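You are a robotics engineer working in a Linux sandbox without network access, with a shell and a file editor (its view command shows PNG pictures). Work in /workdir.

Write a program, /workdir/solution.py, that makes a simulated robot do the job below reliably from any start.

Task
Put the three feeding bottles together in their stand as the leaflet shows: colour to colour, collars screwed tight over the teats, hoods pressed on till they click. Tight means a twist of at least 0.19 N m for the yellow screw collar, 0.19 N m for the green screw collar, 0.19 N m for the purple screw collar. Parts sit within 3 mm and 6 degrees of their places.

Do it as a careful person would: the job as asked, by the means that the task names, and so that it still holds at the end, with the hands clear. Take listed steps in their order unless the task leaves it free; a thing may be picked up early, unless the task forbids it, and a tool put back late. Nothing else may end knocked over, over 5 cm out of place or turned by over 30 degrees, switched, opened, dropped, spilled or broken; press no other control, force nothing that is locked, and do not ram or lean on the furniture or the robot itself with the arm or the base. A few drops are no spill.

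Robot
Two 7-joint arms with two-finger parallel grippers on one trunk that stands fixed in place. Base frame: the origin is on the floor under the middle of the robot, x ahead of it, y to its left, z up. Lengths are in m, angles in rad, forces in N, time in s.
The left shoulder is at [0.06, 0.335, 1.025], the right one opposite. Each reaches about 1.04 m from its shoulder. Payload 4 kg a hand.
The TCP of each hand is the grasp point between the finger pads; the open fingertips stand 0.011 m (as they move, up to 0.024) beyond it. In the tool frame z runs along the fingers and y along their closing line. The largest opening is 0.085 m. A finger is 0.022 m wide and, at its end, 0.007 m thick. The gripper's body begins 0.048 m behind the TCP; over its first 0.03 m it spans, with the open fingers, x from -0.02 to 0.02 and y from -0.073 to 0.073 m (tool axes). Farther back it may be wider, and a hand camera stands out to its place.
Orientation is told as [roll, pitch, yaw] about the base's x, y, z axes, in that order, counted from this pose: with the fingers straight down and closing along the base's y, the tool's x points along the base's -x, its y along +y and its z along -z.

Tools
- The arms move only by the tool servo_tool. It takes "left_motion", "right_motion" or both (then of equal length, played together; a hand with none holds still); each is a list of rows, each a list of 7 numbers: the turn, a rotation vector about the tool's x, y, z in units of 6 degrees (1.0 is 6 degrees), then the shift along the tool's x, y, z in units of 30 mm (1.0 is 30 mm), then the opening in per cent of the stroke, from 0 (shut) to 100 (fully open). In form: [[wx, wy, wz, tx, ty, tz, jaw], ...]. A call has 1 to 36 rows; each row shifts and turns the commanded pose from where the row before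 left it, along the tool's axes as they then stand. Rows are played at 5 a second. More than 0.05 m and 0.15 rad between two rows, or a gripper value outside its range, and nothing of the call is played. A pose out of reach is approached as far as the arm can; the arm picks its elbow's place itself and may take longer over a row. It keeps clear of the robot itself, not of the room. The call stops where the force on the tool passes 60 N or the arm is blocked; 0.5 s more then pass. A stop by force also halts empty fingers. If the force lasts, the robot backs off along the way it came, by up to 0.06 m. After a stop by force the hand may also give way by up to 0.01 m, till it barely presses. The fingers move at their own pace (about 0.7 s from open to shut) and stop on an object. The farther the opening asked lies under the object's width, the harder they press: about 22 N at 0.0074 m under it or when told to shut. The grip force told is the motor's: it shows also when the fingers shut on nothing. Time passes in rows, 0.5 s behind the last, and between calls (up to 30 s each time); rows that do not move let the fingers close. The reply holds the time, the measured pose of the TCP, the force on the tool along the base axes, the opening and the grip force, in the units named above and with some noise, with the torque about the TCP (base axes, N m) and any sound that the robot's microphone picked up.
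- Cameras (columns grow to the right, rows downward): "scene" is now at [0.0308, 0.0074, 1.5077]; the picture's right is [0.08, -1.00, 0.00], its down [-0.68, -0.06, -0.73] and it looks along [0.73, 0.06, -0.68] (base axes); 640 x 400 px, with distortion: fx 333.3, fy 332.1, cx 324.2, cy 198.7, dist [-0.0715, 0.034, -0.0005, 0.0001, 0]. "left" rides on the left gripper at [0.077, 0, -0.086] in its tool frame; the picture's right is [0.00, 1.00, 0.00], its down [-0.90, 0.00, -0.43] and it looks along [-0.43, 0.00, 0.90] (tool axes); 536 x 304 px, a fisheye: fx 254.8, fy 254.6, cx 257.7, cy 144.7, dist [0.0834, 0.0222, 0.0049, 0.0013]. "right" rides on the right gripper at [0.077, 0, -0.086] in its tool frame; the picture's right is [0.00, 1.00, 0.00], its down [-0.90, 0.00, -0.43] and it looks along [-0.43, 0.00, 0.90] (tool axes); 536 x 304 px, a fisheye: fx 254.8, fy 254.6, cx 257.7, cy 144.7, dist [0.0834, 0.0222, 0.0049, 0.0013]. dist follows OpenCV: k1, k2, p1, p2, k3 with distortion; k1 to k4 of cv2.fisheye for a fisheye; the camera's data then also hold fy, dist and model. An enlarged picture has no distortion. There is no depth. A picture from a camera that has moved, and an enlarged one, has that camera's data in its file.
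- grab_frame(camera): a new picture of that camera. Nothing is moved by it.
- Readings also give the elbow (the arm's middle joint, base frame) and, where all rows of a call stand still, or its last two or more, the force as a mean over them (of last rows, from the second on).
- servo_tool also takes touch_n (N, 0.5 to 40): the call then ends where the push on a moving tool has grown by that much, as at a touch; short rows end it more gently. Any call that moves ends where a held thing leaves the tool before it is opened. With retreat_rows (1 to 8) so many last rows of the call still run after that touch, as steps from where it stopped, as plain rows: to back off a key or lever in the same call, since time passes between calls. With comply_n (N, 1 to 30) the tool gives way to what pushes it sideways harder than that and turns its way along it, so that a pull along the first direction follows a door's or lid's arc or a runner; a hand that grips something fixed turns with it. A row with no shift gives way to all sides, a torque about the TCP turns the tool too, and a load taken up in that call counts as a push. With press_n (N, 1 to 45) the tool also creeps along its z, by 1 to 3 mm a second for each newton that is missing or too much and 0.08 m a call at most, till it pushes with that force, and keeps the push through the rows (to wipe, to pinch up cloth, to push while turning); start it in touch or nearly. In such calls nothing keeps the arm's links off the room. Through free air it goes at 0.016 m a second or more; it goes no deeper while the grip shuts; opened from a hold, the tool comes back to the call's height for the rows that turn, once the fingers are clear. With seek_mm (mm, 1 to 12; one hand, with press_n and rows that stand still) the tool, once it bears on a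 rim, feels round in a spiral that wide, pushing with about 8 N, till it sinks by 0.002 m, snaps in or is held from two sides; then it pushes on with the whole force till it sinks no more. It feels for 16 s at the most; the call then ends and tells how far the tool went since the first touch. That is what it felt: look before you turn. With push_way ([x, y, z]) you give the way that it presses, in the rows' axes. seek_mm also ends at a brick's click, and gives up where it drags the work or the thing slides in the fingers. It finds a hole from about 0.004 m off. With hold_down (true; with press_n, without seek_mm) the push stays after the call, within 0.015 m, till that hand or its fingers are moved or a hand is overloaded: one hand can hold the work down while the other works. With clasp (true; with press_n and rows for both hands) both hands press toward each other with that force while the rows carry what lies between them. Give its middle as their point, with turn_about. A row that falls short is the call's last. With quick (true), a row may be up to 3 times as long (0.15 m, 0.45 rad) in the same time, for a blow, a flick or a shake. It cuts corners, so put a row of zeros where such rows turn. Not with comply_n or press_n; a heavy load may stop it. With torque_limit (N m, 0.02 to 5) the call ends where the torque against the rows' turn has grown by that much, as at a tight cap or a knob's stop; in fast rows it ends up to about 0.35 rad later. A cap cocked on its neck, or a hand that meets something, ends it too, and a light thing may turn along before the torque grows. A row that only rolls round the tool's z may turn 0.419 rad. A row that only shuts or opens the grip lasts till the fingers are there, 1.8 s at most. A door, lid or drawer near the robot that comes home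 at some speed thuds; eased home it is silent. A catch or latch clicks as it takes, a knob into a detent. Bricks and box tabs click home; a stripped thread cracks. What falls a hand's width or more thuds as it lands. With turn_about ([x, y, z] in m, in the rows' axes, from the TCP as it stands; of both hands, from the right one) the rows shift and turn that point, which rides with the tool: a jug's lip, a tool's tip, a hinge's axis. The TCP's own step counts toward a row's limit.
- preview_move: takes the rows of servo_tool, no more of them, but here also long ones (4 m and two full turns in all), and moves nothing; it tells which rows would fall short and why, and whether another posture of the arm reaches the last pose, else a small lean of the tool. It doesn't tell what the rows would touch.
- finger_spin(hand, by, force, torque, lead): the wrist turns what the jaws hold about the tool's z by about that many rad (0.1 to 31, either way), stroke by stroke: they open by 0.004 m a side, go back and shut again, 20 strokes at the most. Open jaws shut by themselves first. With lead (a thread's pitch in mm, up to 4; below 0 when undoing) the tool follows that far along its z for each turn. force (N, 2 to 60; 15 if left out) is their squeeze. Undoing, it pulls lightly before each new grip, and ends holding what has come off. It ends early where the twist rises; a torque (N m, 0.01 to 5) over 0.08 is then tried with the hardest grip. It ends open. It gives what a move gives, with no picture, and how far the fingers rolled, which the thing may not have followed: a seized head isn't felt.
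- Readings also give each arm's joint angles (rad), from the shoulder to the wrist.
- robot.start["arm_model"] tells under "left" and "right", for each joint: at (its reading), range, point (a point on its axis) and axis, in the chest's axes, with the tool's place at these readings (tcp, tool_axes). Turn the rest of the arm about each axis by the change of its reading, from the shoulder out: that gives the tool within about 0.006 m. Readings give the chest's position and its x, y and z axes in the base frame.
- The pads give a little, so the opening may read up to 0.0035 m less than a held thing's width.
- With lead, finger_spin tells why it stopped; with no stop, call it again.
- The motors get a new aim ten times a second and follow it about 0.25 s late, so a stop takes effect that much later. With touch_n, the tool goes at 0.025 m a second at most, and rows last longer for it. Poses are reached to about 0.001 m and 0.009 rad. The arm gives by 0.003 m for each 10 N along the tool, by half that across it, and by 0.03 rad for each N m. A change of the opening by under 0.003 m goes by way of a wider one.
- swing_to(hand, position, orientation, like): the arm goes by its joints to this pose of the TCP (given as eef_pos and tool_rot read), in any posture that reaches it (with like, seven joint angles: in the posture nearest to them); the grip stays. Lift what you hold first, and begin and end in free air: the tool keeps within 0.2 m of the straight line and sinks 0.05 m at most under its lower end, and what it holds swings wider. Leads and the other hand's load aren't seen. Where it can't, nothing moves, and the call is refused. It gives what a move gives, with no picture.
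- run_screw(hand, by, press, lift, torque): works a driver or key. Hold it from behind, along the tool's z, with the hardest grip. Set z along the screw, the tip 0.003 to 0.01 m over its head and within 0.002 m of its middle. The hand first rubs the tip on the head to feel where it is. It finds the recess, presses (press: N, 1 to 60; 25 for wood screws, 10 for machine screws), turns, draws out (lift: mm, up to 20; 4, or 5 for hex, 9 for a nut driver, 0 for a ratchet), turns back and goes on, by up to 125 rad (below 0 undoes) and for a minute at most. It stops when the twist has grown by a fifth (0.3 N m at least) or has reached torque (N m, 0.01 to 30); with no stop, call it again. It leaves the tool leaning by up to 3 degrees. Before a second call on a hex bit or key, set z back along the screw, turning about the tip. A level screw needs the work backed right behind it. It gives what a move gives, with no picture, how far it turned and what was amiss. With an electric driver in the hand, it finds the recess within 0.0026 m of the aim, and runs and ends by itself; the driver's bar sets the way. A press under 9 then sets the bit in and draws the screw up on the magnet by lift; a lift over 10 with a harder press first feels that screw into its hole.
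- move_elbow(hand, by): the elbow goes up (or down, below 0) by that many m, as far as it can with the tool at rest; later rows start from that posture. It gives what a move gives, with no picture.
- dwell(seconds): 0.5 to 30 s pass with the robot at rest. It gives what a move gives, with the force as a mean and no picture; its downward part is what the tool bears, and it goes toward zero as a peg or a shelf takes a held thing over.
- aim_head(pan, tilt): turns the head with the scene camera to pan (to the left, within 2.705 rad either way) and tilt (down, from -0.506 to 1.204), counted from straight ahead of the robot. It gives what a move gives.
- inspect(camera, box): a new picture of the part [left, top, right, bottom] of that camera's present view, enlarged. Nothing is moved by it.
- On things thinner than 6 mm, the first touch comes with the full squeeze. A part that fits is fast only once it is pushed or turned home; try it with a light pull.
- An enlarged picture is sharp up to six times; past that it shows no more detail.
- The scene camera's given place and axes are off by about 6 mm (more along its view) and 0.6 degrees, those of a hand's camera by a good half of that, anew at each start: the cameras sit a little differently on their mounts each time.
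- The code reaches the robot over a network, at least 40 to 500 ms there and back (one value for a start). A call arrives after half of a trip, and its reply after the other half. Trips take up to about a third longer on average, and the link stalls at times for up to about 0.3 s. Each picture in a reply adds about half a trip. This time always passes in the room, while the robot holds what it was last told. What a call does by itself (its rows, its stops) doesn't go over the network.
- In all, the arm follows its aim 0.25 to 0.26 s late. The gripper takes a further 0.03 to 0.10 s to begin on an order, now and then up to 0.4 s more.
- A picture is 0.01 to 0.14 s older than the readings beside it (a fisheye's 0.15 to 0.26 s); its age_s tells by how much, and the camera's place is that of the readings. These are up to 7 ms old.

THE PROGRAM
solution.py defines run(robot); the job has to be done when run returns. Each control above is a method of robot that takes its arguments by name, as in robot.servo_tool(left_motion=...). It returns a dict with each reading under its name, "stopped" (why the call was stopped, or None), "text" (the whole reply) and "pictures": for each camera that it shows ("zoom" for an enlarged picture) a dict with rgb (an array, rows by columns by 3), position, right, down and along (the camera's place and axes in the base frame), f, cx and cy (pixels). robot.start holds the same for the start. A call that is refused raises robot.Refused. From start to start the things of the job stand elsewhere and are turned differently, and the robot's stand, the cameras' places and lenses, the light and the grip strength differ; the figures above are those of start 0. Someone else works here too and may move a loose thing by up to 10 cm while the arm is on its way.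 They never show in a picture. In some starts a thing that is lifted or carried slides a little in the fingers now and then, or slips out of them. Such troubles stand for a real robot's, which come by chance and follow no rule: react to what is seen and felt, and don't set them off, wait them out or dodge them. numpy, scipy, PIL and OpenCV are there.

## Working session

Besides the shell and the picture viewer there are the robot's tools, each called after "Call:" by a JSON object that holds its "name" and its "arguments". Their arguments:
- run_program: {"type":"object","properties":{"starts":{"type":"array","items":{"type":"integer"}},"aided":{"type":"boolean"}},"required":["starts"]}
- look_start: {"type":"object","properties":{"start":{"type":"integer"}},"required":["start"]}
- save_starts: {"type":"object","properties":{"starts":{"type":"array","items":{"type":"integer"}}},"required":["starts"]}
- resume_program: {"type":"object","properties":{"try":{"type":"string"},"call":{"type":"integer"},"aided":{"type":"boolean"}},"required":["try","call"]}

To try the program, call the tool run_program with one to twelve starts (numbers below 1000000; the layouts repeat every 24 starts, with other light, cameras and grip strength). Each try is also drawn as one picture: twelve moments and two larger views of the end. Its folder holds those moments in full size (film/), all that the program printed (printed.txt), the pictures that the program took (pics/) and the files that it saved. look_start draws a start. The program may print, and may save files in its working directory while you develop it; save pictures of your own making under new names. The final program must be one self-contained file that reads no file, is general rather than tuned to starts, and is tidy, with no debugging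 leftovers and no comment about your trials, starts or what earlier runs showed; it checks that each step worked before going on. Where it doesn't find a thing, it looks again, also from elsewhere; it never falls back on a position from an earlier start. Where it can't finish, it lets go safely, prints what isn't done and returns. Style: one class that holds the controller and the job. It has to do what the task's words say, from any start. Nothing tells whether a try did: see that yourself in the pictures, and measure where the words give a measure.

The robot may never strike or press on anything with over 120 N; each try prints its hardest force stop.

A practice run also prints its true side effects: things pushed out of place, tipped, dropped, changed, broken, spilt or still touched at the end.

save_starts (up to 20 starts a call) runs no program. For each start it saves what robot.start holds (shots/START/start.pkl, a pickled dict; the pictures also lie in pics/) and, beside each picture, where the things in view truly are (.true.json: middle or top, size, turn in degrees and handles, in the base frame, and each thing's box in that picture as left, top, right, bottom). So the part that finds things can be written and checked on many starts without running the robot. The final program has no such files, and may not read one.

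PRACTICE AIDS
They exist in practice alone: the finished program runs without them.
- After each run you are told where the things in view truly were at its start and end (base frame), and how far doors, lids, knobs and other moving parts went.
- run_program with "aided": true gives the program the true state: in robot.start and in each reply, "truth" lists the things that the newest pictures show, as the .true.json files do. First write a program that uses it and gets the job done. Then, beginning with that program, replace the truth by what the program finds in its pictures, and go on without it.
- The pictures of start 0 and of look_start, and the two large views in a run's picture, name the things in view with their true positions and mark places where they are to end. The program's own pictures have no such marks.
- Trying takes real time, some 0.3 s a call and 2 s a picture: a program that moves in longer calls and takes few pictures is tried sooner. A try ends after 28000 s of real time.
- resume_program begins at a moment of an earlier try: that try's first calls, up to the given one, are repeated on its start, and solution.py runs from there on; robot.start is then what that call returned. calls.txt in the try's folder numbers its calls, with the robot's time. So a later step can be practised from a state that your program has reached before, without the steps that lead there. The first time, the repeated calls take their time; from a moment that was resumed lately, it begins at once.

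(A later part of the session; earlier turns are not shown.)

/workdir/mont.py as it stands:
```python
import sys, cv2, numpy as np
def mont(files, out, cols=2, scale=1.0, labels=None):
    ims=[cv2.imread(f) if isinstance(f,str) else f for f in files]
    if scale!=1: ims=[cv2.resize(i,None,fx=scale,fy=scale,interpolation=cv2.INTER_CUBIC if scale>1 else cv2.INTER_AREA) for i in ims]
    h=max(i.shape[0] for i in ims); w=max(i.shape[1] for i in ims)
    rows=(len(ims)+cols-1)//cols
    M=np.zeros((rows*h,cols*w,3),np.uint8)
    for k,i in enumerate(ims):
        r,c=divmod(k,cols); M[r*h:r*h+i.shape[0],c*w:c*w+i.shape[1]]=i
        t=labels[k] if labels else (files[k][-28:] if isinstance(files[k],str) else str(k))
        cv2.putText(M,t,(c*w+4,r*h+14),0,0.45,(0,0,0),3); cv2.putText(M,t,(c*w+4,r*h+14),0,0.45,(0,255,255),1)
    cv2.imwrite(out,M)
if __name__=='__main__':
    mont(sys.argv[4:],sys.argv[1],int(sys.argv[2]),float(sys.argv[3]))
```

```bash
cd /workdir; ls runs | tail -4; cut -c1-330 runs/015*/log.txt
```

```text
015_start0
015_start1
015_start6
015_start9
{'left': array([ 0.4292,  0.1645,  1.1246, -3.1416,  0.    ]), 'right': array([ 0.412 , -0.2043,  1.1249,  3.1416, -0.002 ])}
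#1 [1.4|1] servo l n=4 [0.4287, 0.165, 1.2192] h180.0 l0.0 r0.0 F [-0.5, 0.4, 0.0] T [-0.04, -0.02, -0.02] o 0.0849 g 0.0 q [0.08, 0.29, -0.54, 0.99, 0.16, 1.89, 2.59]   
#1 [1.4|1] servo r n=4 [0.4112, -0.204, 1.2191] h-180.0 l-0.1 r0.1 F [0.6, 0.0, -1.3] T [0.01, 0.01, 0.02] o 0.0855 g 0.1 q [-0.36, 0.31, -1.1, 1.09, 0.29, 1.89, 2.52]   
#2 [3.6|2] servo l n=5 [0.4, 0.3299, 1.2223] h180.0 l0.0 r0.0 F [-0.2, -1.1, 0.2] T [0.02, 0.0, -0.03] o 0.0849 g 0.1 q [-0.53, 0.13, -0.64, 1.18, 0.08, 1.86, 3.06]   
#2 [3.6|2] servo r n=5 [0.3991, -0.3309, 1.2194] h-180.0 l-0.1 r0.1 F [0.4, 1.2, 0.5] T [0.01, 0.01, 0.04] o 0.0855 g 0.1 q [-0.85, 0.2, -1.1, 1.19, 0.18, 1.86, 2.95]   
#3 [9.0|4] servo l n=24 [0.4002, 0.33, 1.2201] h-0.0 l-0.1 r0.2 F [-0.4, 0.9, 0.0] T [0.0, -0.01, -0.05] o 0.0849 g 0.2 q [-0.27, 0.1, -0.31, 1.2, 0.03, 1.85, -0.03]   
#3 [9.0|4] servo r n=24 [0.4008, -0.3289, 1.2197] h0.0 l-0.0 r0.1 F [0.3, 0.1, -0.2] T [0.01, 0.0, 0.06] o 0.0855 g 0.1 q [-0.47, 0.12, -0.57, 1.19, 0.07, 1.85, -0.08]   
#4 [12.0|6] servo l n=8 [0.3984, 0.5992, 1.2223] h0.2 l38.1 r-0.1 F [0.3, 0.5, -0.4] T [0.04, 0.0, -0.01] o 0.0849 g 0.1 q [-0.75, -0.03, 0.31, 1.53, -0.58, 1.32, 1.12]   
#4 [12.0|6] servo r n=8 [0.5196, -0.0524, 1.2218] h-0.0 l38.0 r0.1 F [-0.6, 0.6, 0.4] T [-0.01, 0.0, 0.0] o 0.0855 g 0.1 q [0.21, 0.26, -0.81, 1.29, 0.75, 1.31, -1.03]   
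#5 grab_frame {'camera': 'left'}
#6 grab_frame {'camera': 'right'}
#7 [14.8|10] servo l n=6 [0.5187, 0.4222, 1.2192] h0.2 l38.1 r-0.1 F [-0.8, -0.2, 0.3] T [-0.01, -0.02, 0.0] o 0.0849 g 0.1 q [-0.46, -0.07, -0.12, 1.58, -0.26, 1.01, 0.41]   
#7 [14.8|10] servo r n=6 [0.3998, -0.2218, 1.2202] h-0.0 l38.0 r0.1 F [-0.5, 0.6, 0.0] T [0.01, -0.01, 0.01] o 0.0855 g 0.0 q [-0.06, -0.34, -0.39, 1.74, 0.1, 1.09, -0.36]   
#8 grab_frame {'camera': 'left'}
#9 grab_frame {'camera': 'right'}
#10 [17.3|14] servo l n=7 [0.4009, 0.1786, 1.2184] h0.2 l38.1 r-0.1 F [0.3, 0.1, -1.0] T [0.01, -0.01, 0.01] o 0.0849 g 0.1 q [-0.53, -0.41, -0.74, 1.7, -0.13, 1.1, -0.24]   
#10 [17.3|14] servo r n=7 [0.5012, -0.3992, 1.2189] h-0.0 l38.0 r0.1 F [-0.3, -0.4, -0.3] T [0.03, 0.0, -0.02] o 0.0855 g 0.1 q [-0.05, -0.14, 0.18, 1.64, -0.14, 0.99, 0.28]   
#11 grab_frame {'camera': 'left'}
#12 grab_frame {'camera': 'right'}
#13 [19.3|17] servo l n=5 [0.4212, 0.2004, 1.22] h0.0 l20.0 r0.2 F [0.0, 0.5, 0.7] T [0.0, -0.01, 0.03] o 0.0849 g 0.0 q [-0.63, -0.06, -0.99, 1.39, 0.07, 1.46, -0.37]   
#13 [19.3|17] servo r n=5 [0.3603, -0.447, 1.2217] h0.1 l10.1 r0.1 F [0.1, 0.3, -0.6] T [-0.03, 0.0, 0.0] o 0.0855 g 0.0 q [-0.12, -0.09, 0.29, 1.39, -0.04, 1.67, 0.4]   
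#14 [22.3|19] servo l n=12 [0.5984, 0.1429, 1.0853] h-83.3 l29.9 r0.1 F [-0.3, 0.1, -0.2] T [0.0, -0.01, 0.0] o 0.0849 g 0.1 q [-0.43, 0.73, -1.09, 1.14, 0.2, 1.3, 1.0]   
#15 inspect {'camera': 'left', 'box': [128, 0, 388, 190]}
#16 [25.6|21] servo l n=9 [0.4517, 0.1253, 1.0792] h-28.3 l49.8 r0.0 F [-0.2, 0.2, 0.7] T [0.01, -0.01, -0.03] o 0.0849 g 0.1 q [-2.22, 0.16, -2.66, 2.25, 0.05, 0.16, 0.04]   
#17 inspect {'camera': 'left', 'box': [128, 0, 388, 190]}
#18 [27.4|23] servo l n=5 [0.5323, 0.0818, 1.0843] h-28.2 l25.0 r-0.1 F [-0.9, 0.6, 0.4] T [0.0, 0.0, -0.01] o 0.0849 g 0.0 q [-2.21, -0.28, -2.46, 1.55, -0.31, 0.95, 0.31]   
#19 inspect {'camera': 'left', 'box': [128, 0, 388, 190]}
#20 [29.7|25] servo l n=8 [0.5183, -0.0062, 1.0845] h26.8 l30.2 r0.1 F [-0.6, -0.2, -1.5] T [0.02, 0.03, -0.01] o 0.0849 g 0.0 q [-1.72, -0.74, -1.93, 1.17, -0.28, 1.3, -0.88]   
#21 inspect {'camera': 'left', 'box': [128, 0, 388, 190]}
#22 [33.4|28] servo l n=13 [0.3622, 0.4517, 1.2201] h-0.1 l10.0 r0.2 F [-0.1, 0.2, 0.7] T [-0.01, 0.03, -0.04] o 0.0849 g 0.0 q [-1.58, 0.55, -2.08, 1.35, 0.58, 1.85, -0.3]   
#22 [33.4|28] servo r n=13 [0.4198, -0.2, 1.2199] h-0.2 l19.8 r0.1 F [-0.5, -0.5, 0.1] T [0.02, 0.02, 0.02] o 0.0855 g 0.0 q [0.19, -0.04, -0.26, 1.4, 0.14, 1.47, -0.44]   
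#23 [35.9|30] servo r n=9 [0.5157, 0.0746, 1.0838] h-20.8 l30.0 r0.1 F [-0.2, -0.1, -0.1] T [0.02, 0.04, -0.01] o 0.0855 g 0.0 q [0.83, 0.63, -0.32, 1.01, 0.71, 1.48, -1.49]   
#24 inspect {'camera': 'right', 'box': [128, 0, 388, 190]}
#25 [40.7|33] servo r n=9 [0.4618, -0.0619, 1.0811] h34.2 l50.2 r-0.0 F [-0.4, -0.3, 0.5] T [0.01, 0.02, 0.0] o 0.0855 g 0.0 q [1.61, -0.13, 0.95, 2.2, 0.73, 0.18, -0.68]   
#26 inspect {'camera': 'right', 'box': [128, 0, 388, 190]}
#27 [43.3|35] servo r n=5 [0.5384, -0.0091, 1.0823] h34.2 l24.8 r-0.2 F [0.2, 0.0, 0.1] T [0.01, 0.0, 0.02] o 0.0855 g 0.1 q [3.01, -0.49, 2.06, 1.45, 0.6, 1.05, -0.41]   
#28 inspect {'camera': 'right', 'box': [128, 0, 388, 190]}
#29 [45.7|37] servo r n=8 [0.6095, -0.0647, 1.0839] h89.1 l30.0 r0.1 F [-0.4, 0.4, 1.2] T [0.01, -0.02, -0.01] o 0.0855 g 0.1 q [2.81, -0.95, 1.68, 1.03, 0.6, 1.43, 0.8]   
#30 inspect {'camera': 'right', 'box': [128, 0, 388, 190]}
#31 [49.1|40] servo l n=13 [0.3622, 0.4512, 1.2204] h-0.0 l10.0 r0.1 F [0.6, -1.2, 0.3] T [-0.02, 0.01, 0.0] o 0.0849 g 0.1 q [-1.58, 0.55, -2.08, 1.35, 0.58, 1.85, -0.3]   
#31 [49.1|40] servo r n=13 [0.3581, -0.4499, 1.22] h-0.1 l10.0 r0.0 F [0.3, -0.9, 0.3] T [-0.02, -0.02, -0.02] o 0.0855 g 0.1 q [1.19, -0.39, 1.03, 1.41, 0.36, 1.74, -0.07]   
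{'left': array([ 0.4322,  0.1571,  1.1255, -3.1416,  0.    ]), 'right': array([ 0.4084, -0.211 ,  1.1593,  3.1416, -0.002 ])}
#1 [1.5|1] servo l n=4 [0.4317, 0.1572, 1.2202] h180.0 l0.0 r0.0 F [0.5, 0.6, 0.1] T [0.01, 0.01, -0.02] o 0.0852 g 0.0 q [0.16, 0.3, -0.44, 0.97, 0.13, 1.9, 2.6]   
#1 [1.5|1] servo r n=4 [0.408, -0.2111, 1.2198] h-180.0 l-0.1 r0.1 F [0.3, -0.1, -0.1] T [0.01, 0.02, 0.0] o 0.0852 g 0.0 q [-0.32, 0.25, -0.93, 1.1, 0.21, 1.87, 2.61]   
#2 [4.0|2] servo l n=5 [0.4012, 0.3297, 1.2202] h180.0 l0.0 r0.0 F [0.0, 0.4, 0.3] T [0.04, 0.01, 0.0] o 0.0852 g 0.0 q [-0.52, 0.13, -0.63, 1.19, 0.08, 1.85, 3.06]   
#2 [4.0|2] servo r n=5 [0.4001, -0.3305, 1.2197] h-180.0 l-0.1 r0.1 F [0.7, 1.1, 0.2] T [0.03, 0.04, -0.01] o 0.0852 g 0.1 q [-0.69, 0.15, -0.85, 1.19, 0.12, 1.85, 3.02]   
#3 [9.7|5] servo l n=24 [0.3999, 0.3299, 1.2197] h0.3 l0.0 r-0.1 F [0.1, -0.9, -0.7] T [0.0, 0.03, 0.0] o 0.0852 g 0.1 q [-0.27, 0.1, -0.31, 1.2, 0.03, 1.85, -0.04]   
#3 [9.7|5] servo r n=24 [0.3999, -0.3306, 1.2201] h-0.3 l0.1 r-0.0 F [-0.7, -0.7, -0.5] T [-0.03, -0.01, -0.01] o 0.0852 g 0.1 q [-0.38, 0.11, -0.44, 1.19, 0.05, 1.85, -0.05]   
#4 [12.8|8] servo l n=8 [0.3994, 0.5988, 1.2211] h0.0 l38.1 r0.1 F [-0.6, 0.7, -1.2] T [0.03, 0.01, -0.02] o 0.0852 g 0.2 q [-0.74, -0.03, 0.32, 1.53, -0.58, 1.32, 1.12]   
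#4 [12.8|8] servo r n=8 [0.5197, -0.0511, 1.2197] h-0.2 l37.8 r0.2 F [0.1, -0.1, -0.4] T [0.01, 0.0, 0.01] o 0.0852 g 0.0 q [0.27, 0.25, -0.72, 1.29, 0.72, 1.3, -1.02]   
#5 grab_frame {'camera': 'left'}
#6 grab_frame {'camera': 'right'}
#7 [16.6|11] servo l n=6 [0.5201, 0.4209, 1.2202] h0.0 l38.1 r0.1 F [-1.0, 0.4, 0.6] T [-0.02, -0.02, 0.01] o 0.0852 g 0.0 q [-0.45, -0.07, -0.11, 1.58, -0.26, 1.01, 0.41]   
#7 [16.6|11] servo r n=6 [0.3994, -0.219, 1.2206] h-0.2 l38.0 r0.1 F [0.8, 0.5, 0.3] T [0.0, 0.02, 0.0] o 0.0852 g 0.2 q [0.02, -0.33, -0.36, 1.74, 0.14, 1.09, -0.42]   
#8 grab_frame {'camera': 'left'}
#9 grab_frame {'camera': 'right'}
#10 [19.7|15] servo l n=7 [0.4002, 0.1813, 1.2199] h0.0 l38.2 r0.1 F [-1.0, -0.3, -0.1] T [-0.01, -0.02, 0.01] o 0.0852 g 0.1 q [-0.52, -0.41, -0.72, 1.7, -0.13, 1.1, -0.23]   
#10 [19.7|15] servo r n=7 [0.4996, -0.4006, 1.2202] h-0.1 l38.0 r0.0 F [0.1, 0.2, -0.3] T [-0.03, -0.02, 0.02] o 0.0852 g 0.1 q [0.02, -0.14, 0.25, 1.64, -0.13, 1.0, 0.26]   
#11 grab_frame {'camera': 'left'}
#12 grab_frame {'camera': 'right'}
#13 [22.5|19] servo l n=5 [0.4208, 0.2008, 1.2192] h0.1 l20.1 r0.3 F [-1.3, 0.3, -1.4] T [-0.01, 0.01, 0.01] o 0.0852 g 0.0 q [-0.61, -0.06, -0.97, 1.4, 0.07, 1.45, -0.37]   
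#13 [22.5|19] servo r n=5 [0.3604, -0.4492, 1.2198] h0.1 l10.0 r0.1 F [-0.5, -0.6, 0.1] T [-0.01, 0.01, 0.02] o 0.0852 g 0.1 q [-0.04, -0.09, 0.36, 1.4, -0.04, 1.67, 0.4]   
#14 [25.7|21] servo l n=12 [0.6426, 0.0709, 1.0841] h-87.2 l30.1 r0.2 F [0.3, -0.1, 0.4] T [-0.01, 0.05, -0.01] o 0.0852 g 0.0 q [-0.18, 0.9, -1.14, 0.83, 0.38, 1.44, 0.94]   
#15 inspect {'camera': 'left', 'box': [128, 0, 388, 190]}
#16 [29.1|23] servo l n=9 [0.4944, 0.0625, 1.0799] h-32.0 l50.1 r0.1 F [0.2, 0.5, -0.2] T [0.02, 0.0, -0.03] o 0.0852 g 0.0 q [-0.28, 0.05, -0.85, 2.1, 0.23, 0.14, -0.2]   
#17 inspect {'camera': 'left', 'box': [128, 0, 388, 190]}
#18 [31.5|26] servo l n=5 [0.5733, 0.0143, 1.0832] h-32.2 l25.2 r0.2 F [-0.4, 0.7, 0.9] T [-0.02, 0.03, 0.01] o 0.0852 g 0.2 q [0.23, 0.44, -0.51, 1.33, 0.29, 0.99, -0.19]   
#19 inspect {'camera': 'left', 'box': [128, 0, 388, 190]}
#20 [34.5|28] servo l n=8 [0.5527, -0.0738, 1.0852] h23.0 l29.9 r0.2 F [-0.3, -0.1, 0.2] T [-0.01, -0.01, 0.02] o 0.0852 g 0.1 q [0.96, 0.68, 0.09, 0.88, 0.44, 1.44, -1.32]   
#21 inspect {'camera': 'left', 'box': [128, 0, 388, 190]}
#22 [38.7|31] servo l n=14 [0.3594, 0.4512, 1.2194] h0.2 l10.1 r0.1 F [-0.5, -0.1, -0.1] T [0.0, -0.02, -0.01] o 0.0852 g 0.3 q [0.24, -0.11, 0.6, 1.4, -0.0, 1.67, 0.36]   
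#22 [38.7|31] servo r n=14 [0.4201, -0.1999, 1.2201] h-0.1 l19.8 r0.1 F [-0.1, 0.0, 0.8] T [0.01, -0.01, 0.02] o 0.0852 g 0.0 q [0.25, -0.04, -0.2, 1.4, 0.14, 1.47, -0.45]   
#23 [41.1|32] servo r n=8 [0.5549, 0.0133, 1.0842] h-27.9 l30.1 r0.1 F [-0.5, -0.3, -0.1] T [-0.03, -0.01, 0.02] o 0.0852 g 0.0 q [0.75, 0.61, -0.22, 1.04, 0.65, 1.45, -1.48]   
#24 inspect {'camera': 'right', 'box': [128, 0, 388, 190]}
#25 [45.3|35] servo r n=9 [0.4869, -0.1173, 1.0799] h27.0 l49.6 r-0.0 F [0.1, -0.6, 0.0] T [-0.03, -0.01, -0.02] o 0.0852 g 0.0 q [0.52, -0.07, 0.06, 2.19, -0.08, 0.16, 0.09]   
#26 inspect {'camera': 'right', 'box': [128, 0, 388, 190]}
#27 [47.6|37] servo r n=5 [0.569, -0.0749, 1.0828] h27.1 l25.0 r0.2 F [0.7, -0.6, 0.0] T [0.0, -0.03, -0.03] o 0.0852 g 0.0 q [0.5, 0.31, 0.06, 1.46, -0.03, 0.94, 0.04]   
#28 inspect {'camera': 'right', 'box': [128, 0, 388, 190]}
#29 [50.6|40] servo r n=8 [0.6334, -0.138, 1.0842] h82.3 l30.0 r0.0 F [1.2, 0.4, 0.1] T [0.03, 0.02, 0.03] o 0.0852 g 0.0 q [-0.14, 0.65, -0.45, 1.01, -0.23, 1.36, 1.26]   
#30 inspect {'camera': 'right', 'box': [128, 0, 388, 190]}
#31 [54.5|43] servo l n=12 [0.3597, 0.4509, 1.2191] h0.2 l10.0 r0.1 F [0.6, 0.2, 0.7] T [-0.04, 0.0, -0.01] o 0.0852 g 0.0 q [0.24, -0.11, 0.6, 1.4, 0.0, 1.66, 0.36]   
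#31 [54.5|43] servo r n=12 [0.3594, -0.4509, 1.2213] h-0.1 l10.0 r0.3 F [-0.2, 0.3, -0.6] T [-0.01, 0.01, 0.0] o 0.0852 g 0.1 q [-0.52, -0.07, -0.05, 1.38, -0.08, 1.67, 0.45]   
{'left': array([ 0.3131,  0.2087,  1.2392, -3.1416,  0.    ]), 'right': array([ 0.4502, -0.0942,  1.1246,  3.1416,  0.    ])}
#1 [1.5|1] servo l n=4 [0.3131, 0.2086, 1.2392] h180.0 l0.0 r0.0 F [-0.2, 0.9, -0.5] T [-0.03, 0.05, 0.01] o 0.0852 g 0.0 q [1.12, -0.07, 0.62, 1.29, 0.04, 1.91, 2.65]   
#1 [1.5|1] servo r n=4 [0.4496, -0.0956, 1.2219] h180.0 l-0.1 r0.0 F [0.3, -0.2, 0.3] T [0.01, -0.02, 0.02] o 0.0854 g 0.0 q [0.36, 0.42, -0.39, 0.78, 0.17, 1.96, 2.49]   
#2 [5.2|3] servo l n=7 [0.4017, 0.3292, 1.2181] h180.0 l0.0 r0.0 F [0.8, 0.6, 0.6] T [0.0, 0.01, 0.01] o 0.0852 g 0.1 q [-0.51, 0.13, -0.62, 1.19, 0.08, 1.84, 3.06]   
#2 [5.2|3] servo r n=7 [0.398, -0.3296, 1.2192] h180.0 l0.0 r0.0 F [-0.4, -0.5, -1.3] T [-0.02, 0.0, 0.04] o 0.0854 g 0.2 q [-0.55, 0.12, -0.66, 1.2, 0.08, 1.85, 3.06]   
#3 [10.7|6] servo l n=24 [0.4016, 0.3295, 1.22] h0.2 l0.1 r0.1 F [0.4, 0.0, 0.5] T [-0.02, 0.04, 0.02] o 0.0852 g 0.0 q [-0.26, 0.1, -0.3, 1.2, 0.03, 1.84, -0.04]   
#3 [10.7|6] servo r n=24 [0.3986, -0.33, 1.2197] h-0.3 l-0.1 r0.1 F [1.2, 0.9, 0.0] T [-0.02, 0.02, 0.0] o 0.0854 g 0.1 q [-0.29, 0.1, -0.34, 1.2, 0.04, 1.85, -0.04]   
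#4 [13.8|8] servo l n=8 [0.3981, 0.5998, 1.2192] h-0.0 l37.8 r0.1 F [0.7, -0.2, 0.4] T [0.01, -0.01, -0.01] o 0.0852 g 0.1 q [-0.74, -0.02, 0.33, 1.54, -0.58, 1.32, 1.13]   
#4 [13.8|8] servo r n=8 [0.5188, -0.0497, 1.218] h-0.3 l38.1 r0.1 F [0.9, 0.1, -0.8] T [0.01, -0.01, -0.02] o 0.0854 g 0.1 q [0.34, 0.23, -0.63, 1.3, 0.69, 1.27, -1.01]   
#5 grab_frame {'camera': 'left'}
#6 grab_frame {'camera': 'right'}
#7 [17.0|12] servo l n=6 [0.5166, 0.4205, 1.2188] h-0.0 l37.8 r0.1 F [0.5, 0.2, -0.2] T [0.02, 0.0, 0.01] o 0.0852 g 0.2 q [-0.45, -0.07, -0.1, 1.58, -0.26, 1.01, 0.41]   
#7 [17.0|12] servo r n=6 [0.4, -0.2202, 1.2209] h-0.1 l38.0 r0.0 F [0.2, 0.2, 0.8] T [0.0, -0.01, 0.0] o 0.0854 g 0.1 q [0.11, -0.32, -0.3, 1.74, 0.18, 1.1, -0.46]   
#8 grab_frame {'camera': 'left'}
#9 grab_frame {'camera': 'right'}
#10 [19.8|16] servo l n=7 [0.4026, 0.1801, 1.219] h0.1 l38.0 r0.0 F [0.0, 0.0, -0.4] T [0.0, -0.01, -0.01] o 0.0852 g 0.0 q [-0.51, -0.4, -0.73, 1.7, -0.11, 1.1, -0.25]   
#10 [19.8|16] servo r n=7 [0.5001, -0.3999, 1.2204] h-0.0 l38.0 r-0.1 F [0.4, 0.1, 0.1] T [0.0, 0.01, 0.02] o 0.0854 g 0.0 q [0.12, -0.15, 0.33, 1.64, -0.1, 1.0, 0.24]   
#11 grab_frame {'camera': 'left'}
#12 grab_frame {'camera': 'right'}
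#13 [22.1|18] servo l n=5 [0.4195, 0.2006, 1.2198] h-0.1 l19.9 r0.1 F [-0.2, -0.3, -0.1] T [-0.01, 0.02, -0.01] o 0.0852 g 0.1 q [-0.59, -0.06, -0.96, 1.39, 0.07, 1.46, -0.36]   
#13 [22.1|18] servo r n=5 [0.3603, -0.4504, 1.2206] h-0.0 l10.2 r0.2 F [0.2, 0.0, 0.4] T [0.0, -0.01, -0.01] o 0.0854 g 0.1 q [0.05, -0.1, 0.44, 1.4, -0.02, 1.66, 0.39]   
#14 [25.0|20] servo l n=10 [0.5247, 0.2948, 1.0847] h-70.5 l29.9 r-0.2 F [0.2, -0.1, -0.1] T [-0.01, -0.02, 0.0] o 0.0852 g 0.0 q [-0.7, 0.36, -0.62, 1.5, -0.32, 1.24, 1.44]   
#15 inspect {'camera': 'left', 'box': [128, 0, 388, 190]}
#16 [27.8|22] servo l n=9 [0.3867, 0.245, 1.0796] h-15.6 l50.2 r0.2 F [-0.7, 0.6, 0.5] T [0.04, 0.01, 0.0] o 0.0852 g 0.2 q [-0.96, -0.62, -0.46, 2.43, -1.17, 0.9, 1.37]   
#17 inspect {'camera': 'left', 'box': [128, 0, 388, 190]}
#18 [29.8|24] servo l n=5 [0.476, 0.2218, 1.0862] h-15.7 l25.0 r0.1 F [-1.0, 0.0, -0.2] T [-0.04, 0.04, -0.02] o 0.0852 g 0.1 q [-1.61, -0.43, -1.31, 1.81, -0.71, 1.12, 0.73]   
#19 inspect {'camera': 'left', 'box': [128, 0, 388, 190]}
#20 [32.4|26] servo l n=8 [0.478, 0.1295, 1.0856] h39.6 l30.3 r-0.1 F [0.8, -0.2, 0.2] T [0.03, 0.0, 0.0] o 0.0852 g 0.0 q [-1.63, -1.03, -1.15, 1.51, -0.78, 1.49, -0.42]   
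#21 inspect {'camera': 'left', 'box': [128, 0, 388, 190]}
#22 [36.1|29] servo l n=10 [0.359, 0.4535, 1.217] h-0.1 l10.0 r0.3 F [0.0, 0.4, 0.3] T [0.03, 0.0, -0.02] o 0.0852 g 0.1 q [-1.58, -0.09, -0.95, 1.37, -0.18, 1.68, 0.59]   
#22 [36.1|29] servo r n=10 [0.4192, -0.1976, 1.2173] h-0.3 l20.0 r-0.1 F [-0.7, -0.1, 0.8] T [0.0, 0.0, -0.02] o 0.0854 g 0.1 q [0.34, -0.05, -0.13, 1.42, 0.15, 1.46, -0.47]   
#23 [39.2|31] servo r n=11 [0.4555, 0.2123, 1.0839] h-8.3 l29.8 r0.0 F [-0.7, 0.1, -0.1] T [-0.01, 0.0, 0.01] o 0.0854 g 0.0 q [1.09, 0.82, -0.24, 0.65, 0.69, 1.58, -1.35]   
#24 inspect {'camera': 'right', 'box': [128, 0, 388, 190]}
#25 [42.2|33] servo r n=9 [0.4364, 0.0651, 1.0786] h46.8 l50.2 r-0.1 F [0.7, -0.6, -0.1] T [-0.01, 0.01, 0.03] o 0.0854 g 0.1 q [0.18, 0.15, -0.7, 2.01, 0.65, 0.17, -0.6]   
#26 inspect {'camera': 'right', 'box': [128, 0, 388, 190]}
#27 [44.5|35] servo r n=5 [0.4999, 0.1321, 1.0828] h46.5 l25.0 r-0.1 F [0.2, 0.6, 0.4] T [-0.01, -0.04, -0.03] o 0.0854 g 0.0 q [0.5, 0.54, -0.56, 1.19, 0.37, 1.06, -0.23]   
#28 inspect {'camera': 'right', 'box': [128, 0, 388, 190]}
#29 [47.1|38] servo r n=8 [0.5809, 0.0949, 1.0858] h101.6 l30.2 r0.1 F [0.3, -0.7, 0.0] T [-0.04, 0.02, 0.0] o 0.0854 g 0.0 q [0.22, 0.92, -0.92, 0.63, 0.25, 1.5, 1.02]   
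#30 inspect {'camera': 'right', 'box': [128, 0, 388, 190]}
#31 [51.9|41] servo l n=15 [0.3588, 0.4543, 1.217] h-0.0 l10.0 r0.3 F [-0.7, 0.1, 0.5] T [-0.02, -0.02, -0.01] o 0.0852 g 0.0 q [-1.58, -0.09, -0.95, 1.37, -0.18, 1.68, 0.6]   
#31 [51.9|41] servo r n=15 [0.3668, -0.4523, 1.2204] h-0.1 l10.1 r0.1 F [0.1, -0.8, 0.2] T [0.0, 0.0, 0.02] o 0.0854 g 0.1 q [-0.93, -0.05, -0.44, 1.36, -0.1, 1.67, 0.48]   
{'left': array([0.264 , 0.6148, 1.2104, 3.1416, 0.    ]), 'right': array([ 0.3689, -0.0747,  1.1872,  3.1416,  0.    ])}
#1 [1.0|1] servo l n=2 [0.2638, 0.6139, 1.221] h180.0 l0.0 r0.0 F [-0.1, 0.2, -0.5] T [-0.02, 0.03, 0.0] o 0.0852 g 0.0 q [-0.74, 0.11, 0.25, 1.18, -0.03, 1.85, -2.16]   
#1 [1.0|1] servo r n=2 [0.3671, -0.075, 1.2192] h180.0 l0.0 r0.1 F [-0.4, -0.1, 0.3] T [0.0, -0.03, 0.02] o 0.0854 g 0.0 q [0.69, 0.24, -0.0, 1.02, 0.0, 1.88, 2.45]   
#2 [4.7|2] servo l n=9 [0.3984, 0.3302, 1.221] h180.0 l0.0 r0.0 F [0.6, 0.2, 0.4] T [-0.01, 0.01, 0.01] o 0.0852 g 0.0 q [0.62, 0.09, 0.72, 1.23, -0.06, 1.85, -3.06]   
#2 [4.7|2] servo r n=9 [0.3989, -0.3295, 1.2211] h180.0 l0.0 r0.0 F [0.9, -0.5, 0.8] T [0.02, -0.01, 0.0] o 0.0854 g 0.0 q [-0.54, 0.13, -0.65, 1.19, 0.08, 1.85, 3.06]   
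#3 [10.2|4] servo l n=24 [0.3994, 0.3297, 1.2198] h0.0 l-0.0 r0.1 F [0.3, 0.3, 0.4] T [-0.01, -0.01, -0.02] o 0.0852 g 0.0 q [0.38, 0.08, 0.44, 1.22, -0.04, 1.85, 0.05]   
#3 [10.2|4] servo r n=24 [0.3997, -0.3298, 1.2202] h-0.3 l-0.1 r0.1 F [-0.2, -0.4, -0.1] T [-0.04, 0.03, 0.0] o 0.0854 g 0.1 q [-0.28, 0.1, -0.32, 1.2, 0.04, 1.85, -0.04]   
#4 [12.6|5] servo l n=8 [0.3991, 0.602, 1.219] h-0.1 l38.1 r-0.2 F [0.5, -0.1, -0.6] T [0.01, -0.01, 0.02] o 0.0852 g 0.1 q [0.26, -0.12, 1.21, 1.56, -0.44, 1.25, 1.03]   
#4 [12.6|5] servo r n=8 [0.5167, -0.0511, 1.22] h0.0 l37.8 r0.2 F [0.0, 0.2, -1.0] T [0.0, 0.02, -0.03] o 0.0854 g 0.1 q [0.33, 0.22, -0.63, 1.3, 0.68, 1.28, -0.99]   
#5 grab_frame {'camera': 'left'}
#6 grab_frame {'camera': 'right'}
#7 [15.1|9] servo l n=6 [0.5204, 0.4199, 1.2199] h-0.1 l38.1 r-0.2 F [-0.1, -0.2, -0.2] T [0.0, -0.02, -0.02] o 0.0852 g 0.0 q [0.28, -0.1, 0.54, 1.6, -0.13, 0.99, 0.31]   
#7 [15.1|9] servo r n=6 [0.4004, -0.2203, 1.222] h0.1 l37.9 r0.2 F [0.4, -0.4, -0.7] T [0.02, 0.01, -0.02] o 0.0854 g 0.1 q [0.1, -0.32, -0.3, 1.74, 0.18, 1.11, -0.45]   
#8 grab_frame {'camera': 'left'}
#9 grab_frame {'camera': 'right'}
#10 [17.6|12] servo l n=7 [0.3998, 0.1783, 1.2215] h-0.1 l38.1 r-0.2 F [0.3, -0.2, 0.7] T [0.0, 0.0, 0.02] o 0.0852 g 0.1 q [0.35, -0.25, -0.3, 1.7, 0.35, 1.15, -0.71]   
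#10 [17.6|12] servo r n=7 [0.4992, -0.4015, 1.2205] h-0.2 l38.1 r-0.0 F [-0.8, 0.6, 0.2] T [0.0, 0.02, 0.0] o 0.0854 g 0.1 q [0.1, -0.15, 0.31, 1.64, -0.1, 1.0, 0.24]   
#11 grab_frame {'camera': 'left'}
#12 grab_frame {'camera': 'right'}
#13 [19.7|16] servo l n=5 [0.4199, 0.1995, 1.2201] h-0.3 l20.1 r-0.1 F [-0.3, 0.8, -0.9] T [-0.02, 0.03, -0.01] o 0.0852 g 0.0 q [0.33, -0.05, -0.13, 1.41, 0.15, 1.47, -0.45]   
#13 [19.7|16] servo r n=5 [0.3591, -0.4513, 1.2222] h-0.0 l10.1 r-0.1 F [-0.1, 0.7, 0.4] T [0.0, -0.01, 0.0] o 0.0854 g 0.0 q [0.03, -0.09, 0.43, 1.39, -0.03, 1.68, 0.4]   
#14 [22.9|17] servo l n=11 [0.5806, 0.2391, 1.0854] h-74.6 l29.9 r0.1 F [0.3, -0.6, 0.1] T [-0.01, -0.01, -0.01] o 0.0852 g 0.1 q [-0.17, 0.43, -0.08, 1.32, -0.5, 1.34, 1.51]   
#15 inspect {'camera': 'left', 'box': [128, 0, 388, 190]}
#16 [25.5|19] servo l n=9 [0.4395, 0.2019, 1.0818] h-19.7 l50.0 r0.3 F [0.4, 0.2, 0.4] T [0.0, -0.02, -0.04] o 0.0852 g 0.1 q [-0.19, -0.29, -0.34, 2.33, -0.83, 0.3, 0.87]   
#17 inspect {'camera': 'left', 'box': [128, 0, 388, 190]}
#18 [27.9|22] servo l n=5 [0.5267, 0.1711, 1.0828] h-19.5 l25.2 r0.2 F [1.0, -0.8, -0.7] T [0.01, -0.04, -0.02] o 0.0852 g 0.0 q [-0.47, 0.25, -0.98, 1.66, 0.33, 0.91, -0.26]   
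#19 inspect {'camera': 'left', 'box': [128, 0, 388, 190]}
#20 [30.4|24] servo l n=8 [0.5227, 0.0782, 1.0842] h35.5 l30.1 r0.2 F [0.8, 0.1, -0.3] T [0.01, 0.03, 0.02] o 0.0852 g 0.0 q [0.58, 0.44, -0.34, 1.33, 0.68, 1.4, -1.63]   
#21 inspect {'camera': 'left', 'box': [128, 0, 388, 190]}
#22 [33.9|27] servo l n=11 [0.3616, 0.4502, 1.2204] h-0.2 l10.3 r0.1 F [-0.1, -0.2, 0.1] T [-0.02, -0.03, 0.0] o 0.0852 g 0.1 q [0.09, -0.1, 0.48, 1.4, -0.03, 1.66, 0.39]   
#22 [33.9|27] servo r n=11 [0.4202, -0.2035, 1.2222] h-0.2 l20.1 r-0.2 F [-0.1, 0.0, 0.1] T [0.01, 0.0, 0.0] o 0.0854 g 0.1 q [0.32, -0.05, -0.13, 1.41, 0.14, 1.47, -0.44]   
#23 [37.3|28] servo r n=10 [0.5077, 0.164, 1.0864] h-14.4 l29.9 r-0.2 F [-0.4, -0.5, -0.5] T [0.04, 0.0, 0.01] o 0.0854 g 0.0 q [0.99, 0.79, -0.21, 0.68, 0.66, 1.56, -1.35]   
#24 inspect {'camera': 'right', 'box': [128, 0, 388, 190]}
#25 [41.0|31] servo r n=9 [0.4747, 0.0234, 1.0806] h40.6 l50.0 r-0.2 F [0.5, 0.1, -0.3] T [-0.02, 0.0, -0.03] o 0.0854 g 0.2 q [0.13, 0.14, -0.63, 2.01, 0.52, 0.17, -0.49]   
#26 inspect {'camera': 'right', 'box': [128, 0, 388, 190]}
#27 [43.0|33] servo r n=5 [0.545, 0.0844, 1.0853] h40.8 l25.1 r0.1 F [0.1, 0.1, -0.1] T [0.01, -0.02, -0.01] o 0.0854 g 0.2 q [0.46, 0.52, -0.45, 1.18, 0.3, 1.05, -0.18]   
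#28 inspect {'camera': 'right', 'box': [128, 0, 388, 190]}
#29 [45.4|35] servo r n=8 [0.6224, 0.0367, 1.0845] h95.5 l30.2 r0.1 F [0.5, 0.9, 0.2] T [-0.01, 0.01, -0.02] o 0.0854 g 0.1 q [0.13, 0.89, -0.81, 0.64, 0.15, 1.49, 1.05]   
#30 inspect {'camera': 'right', 'box': [128, 0, 388, 190]}
#31 [49.1|37] servo l n=14 [0.3616, 0.4504, 1.2204] h-0.2 l10.3 r0.0 F [0.1, -0.3, 0.1] T [-0.02, 0.0, 0.01] o 0.0852 g 0.1 q [0.09, -0.1, 0.48, 1.4, -0.02, 1.66, 0.39]   
#31 [49.1|37] servo r n=14 [0.3599, -0.4499, 1.2172] h-0.1 l10.2 r0.1 F [0.1, -0.7, 0.8] T [-0.01, 0.01, 0.01] o 0.0854 g 0.0 q [-0.8, -0.07, -0.3, 1.39, -0.1, 1.66, 0.48]   
```

```bash
cd /workdir; python3 - <<'E'
import glob
from mont import mont
f=[]
for s in (1,6):
    f+=sorted(glob.glob(f'runs/015_start{s}/pics/*_left.png'))[1:]+sorted(glob.glob(f'runs/015_start{s}/pics/*_right.png'))[1:]
mont(f,'view/b.png',3,1.2)
E
ls runs/015_start1/pics | tr '\n' ' '; cat runs/015_start1/pics/015_zoom.json
```

```text
000_left.json 000_left.png 000_right.json 000_right.png 000_scene.json 000_scene.png 006_left.json 006_left.png 007_right.json 007_right.png 010_left.json 010_left.png 011_right.json 011_right.png 013_left.json 013_left.png 014_right.json 014_right.png 018_zoom.json 018_zoom.png 021_zoom.json 021_zoom.png 023_zoom.json 023_zoom.png 026_zoom.json 026_zoom.png 030_zoom.json 030_zoom.png 032_zoom.json 032_zoom.png 035_zoom.json 035_zoom.png 037_zoom.json 037_zoom.png cat: runs/015_start1/pics/015_zoom.json: No such file or directory
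```

View /workdir/view/b.png

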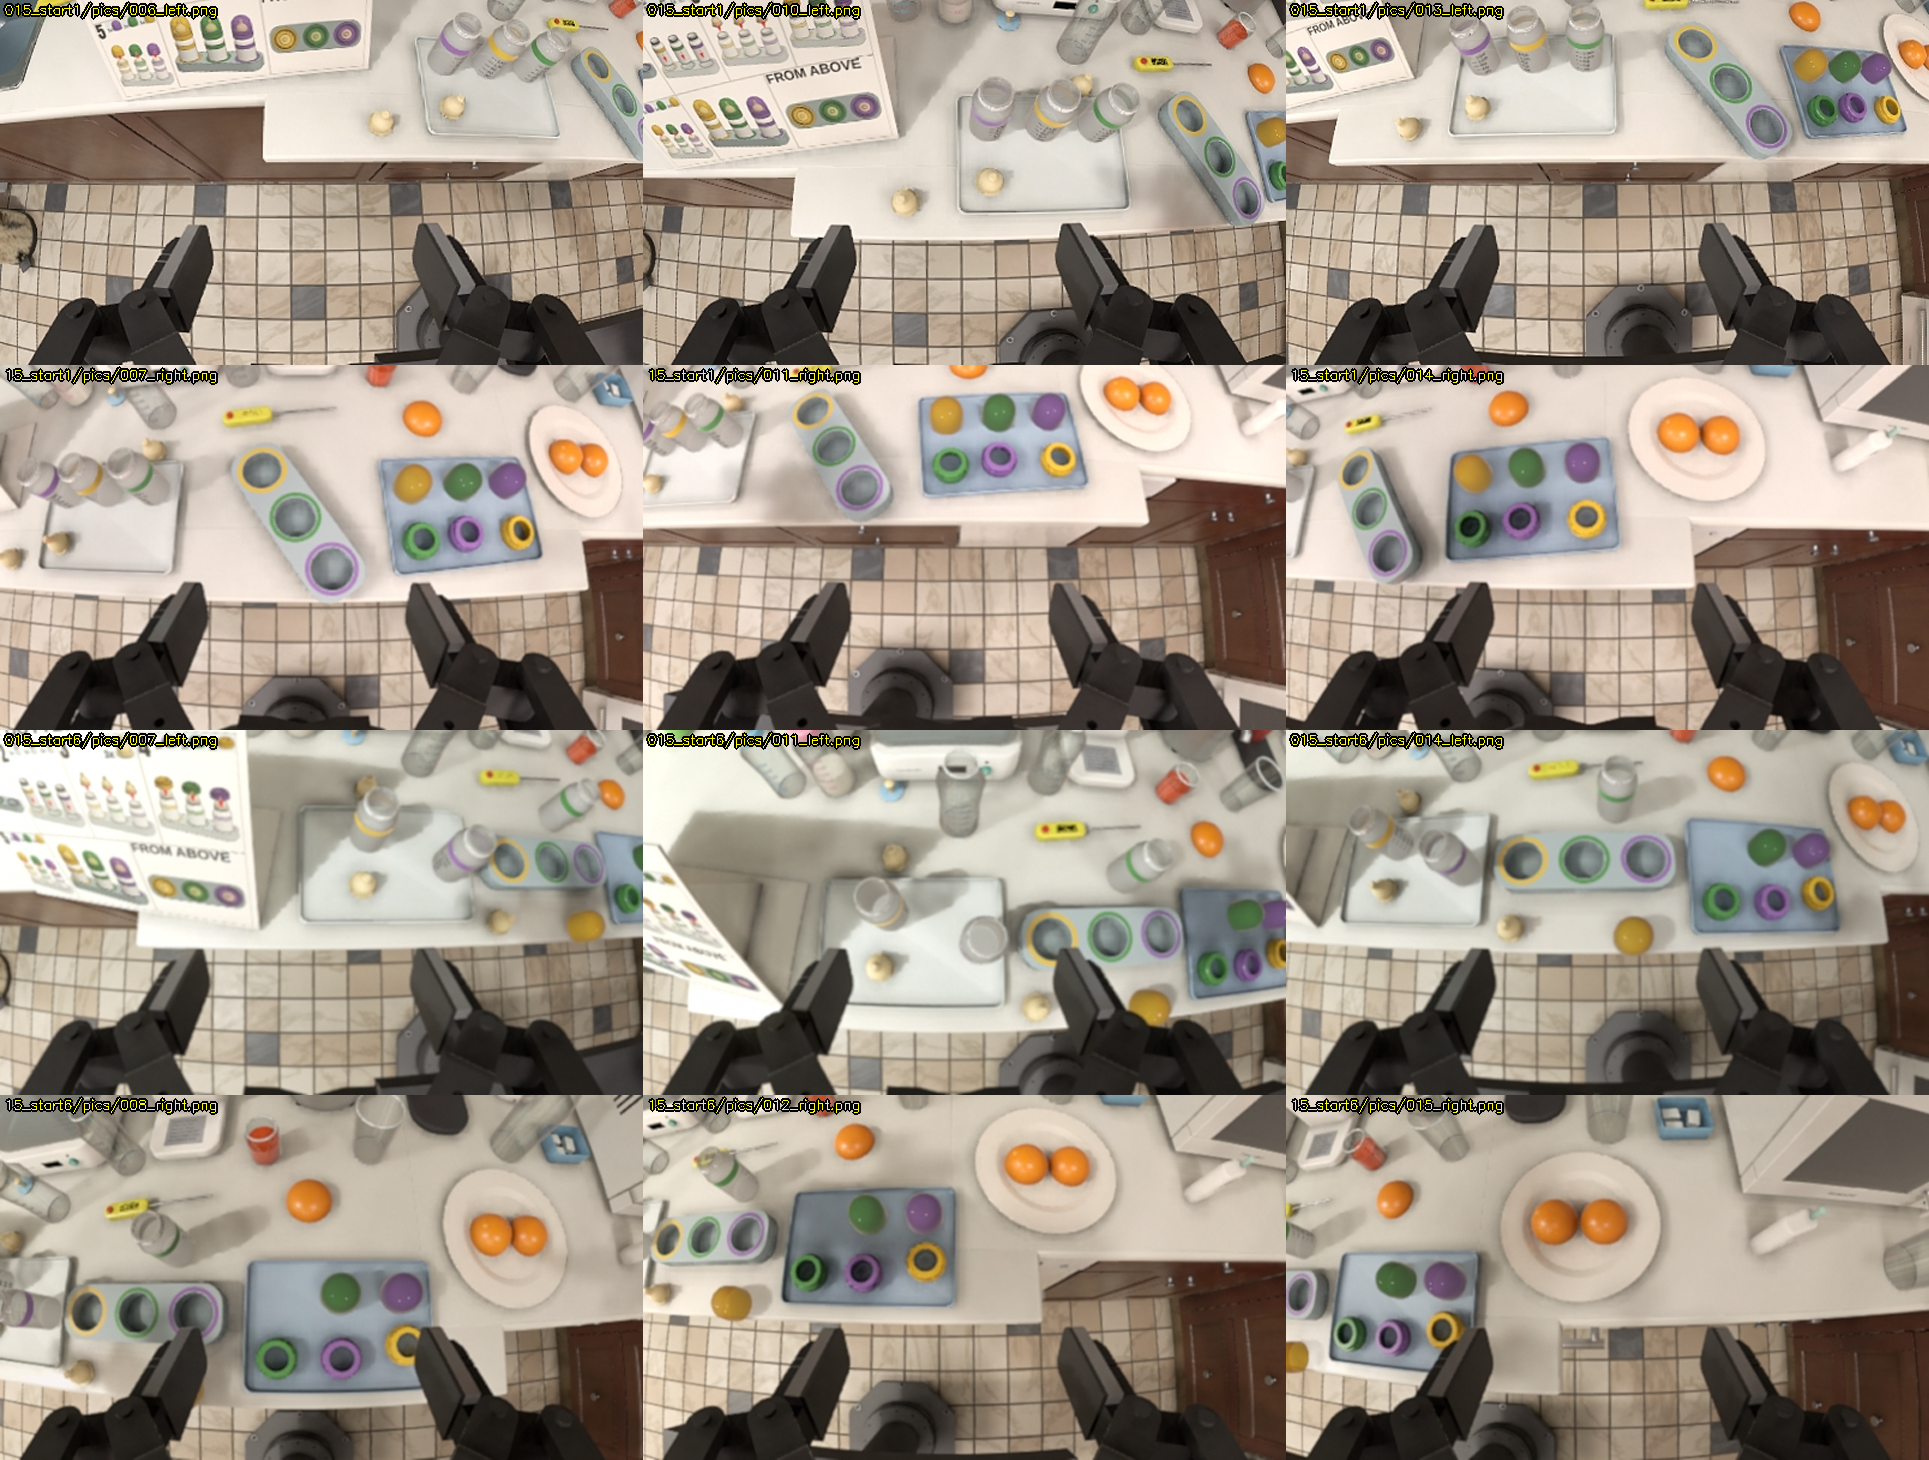

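```bash
cd /workdir; cat runs/015_start1/pics/018_zoom.json | tr -d ' \n'; echo; cat runs/015_start1/pics/006_left.json | tr -d ' \n'; echo; python3 - <<'E'
import glob
from mont import mont
f=[]
for s in (1,6):
    f+=sorted(glob.glob(f'runs/015_start{s}/pics/*_zoom.png'))
mont(f,'view/b.png',4,0.85)
E
sed -n 3p runs/015_start1/truth.jsonl | cut -c1-600
```

```text
{"position":[0.6442,0.0484,1.1973],"right":[-0.9986,-0.0519,0.0047],"down":[-0.0521,0.9954,-0.0801],"along":[-0.0005,-0.0803,-0.9968],"f":451.3,"cx":267.2,"cy":373.8,"age_s":0.259}
{"position":[0.407,0.5992,1.3366],"right":[-0.0008,-1.0,0.002],"down":[-0.9758,0.0002,-0.2183],"along":[0.2183,-0.0021,-0.9758],"f":254.8,"cx":257.7,"cy":144.7,"fy":254.6,"dist":[0.0834,0.0222,0.0049,0.0013],"model":"fisheye","age_s":0.258}
{"n": 2, "truth": [{"name": "bottle stand", "centre": [0.647, -0.034, 0.915], "size": [0.26, 0.084, 0.03], "yaw": -145.0, "tilt": 0, "foot_top_z": [0.9, 0.93]}, {"name": "yellow feeding bottle", "centre": [0.702, 0.282, 0.958], "size": [0.056, 0.056, 0.108], "yaw": -110.0, "tilt": 0, "foot_top_z": [0.904, 1.012]}, {"name": "wide teat", "centre": [0.612, 0.368, 0.926], "size": [0.042, 0.042, 0.044], "yaw": -90.0, "tilt": 0, "foot_top_z": [0.904, 0.948]}, {"name": "green feeding bottle", "centre": [0.702, 0.196, 0.958], "size": [0.056, 0.056, 0.108], "yaw": -90.0, "tilt": 0, "foot_top_z": [0.904
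```

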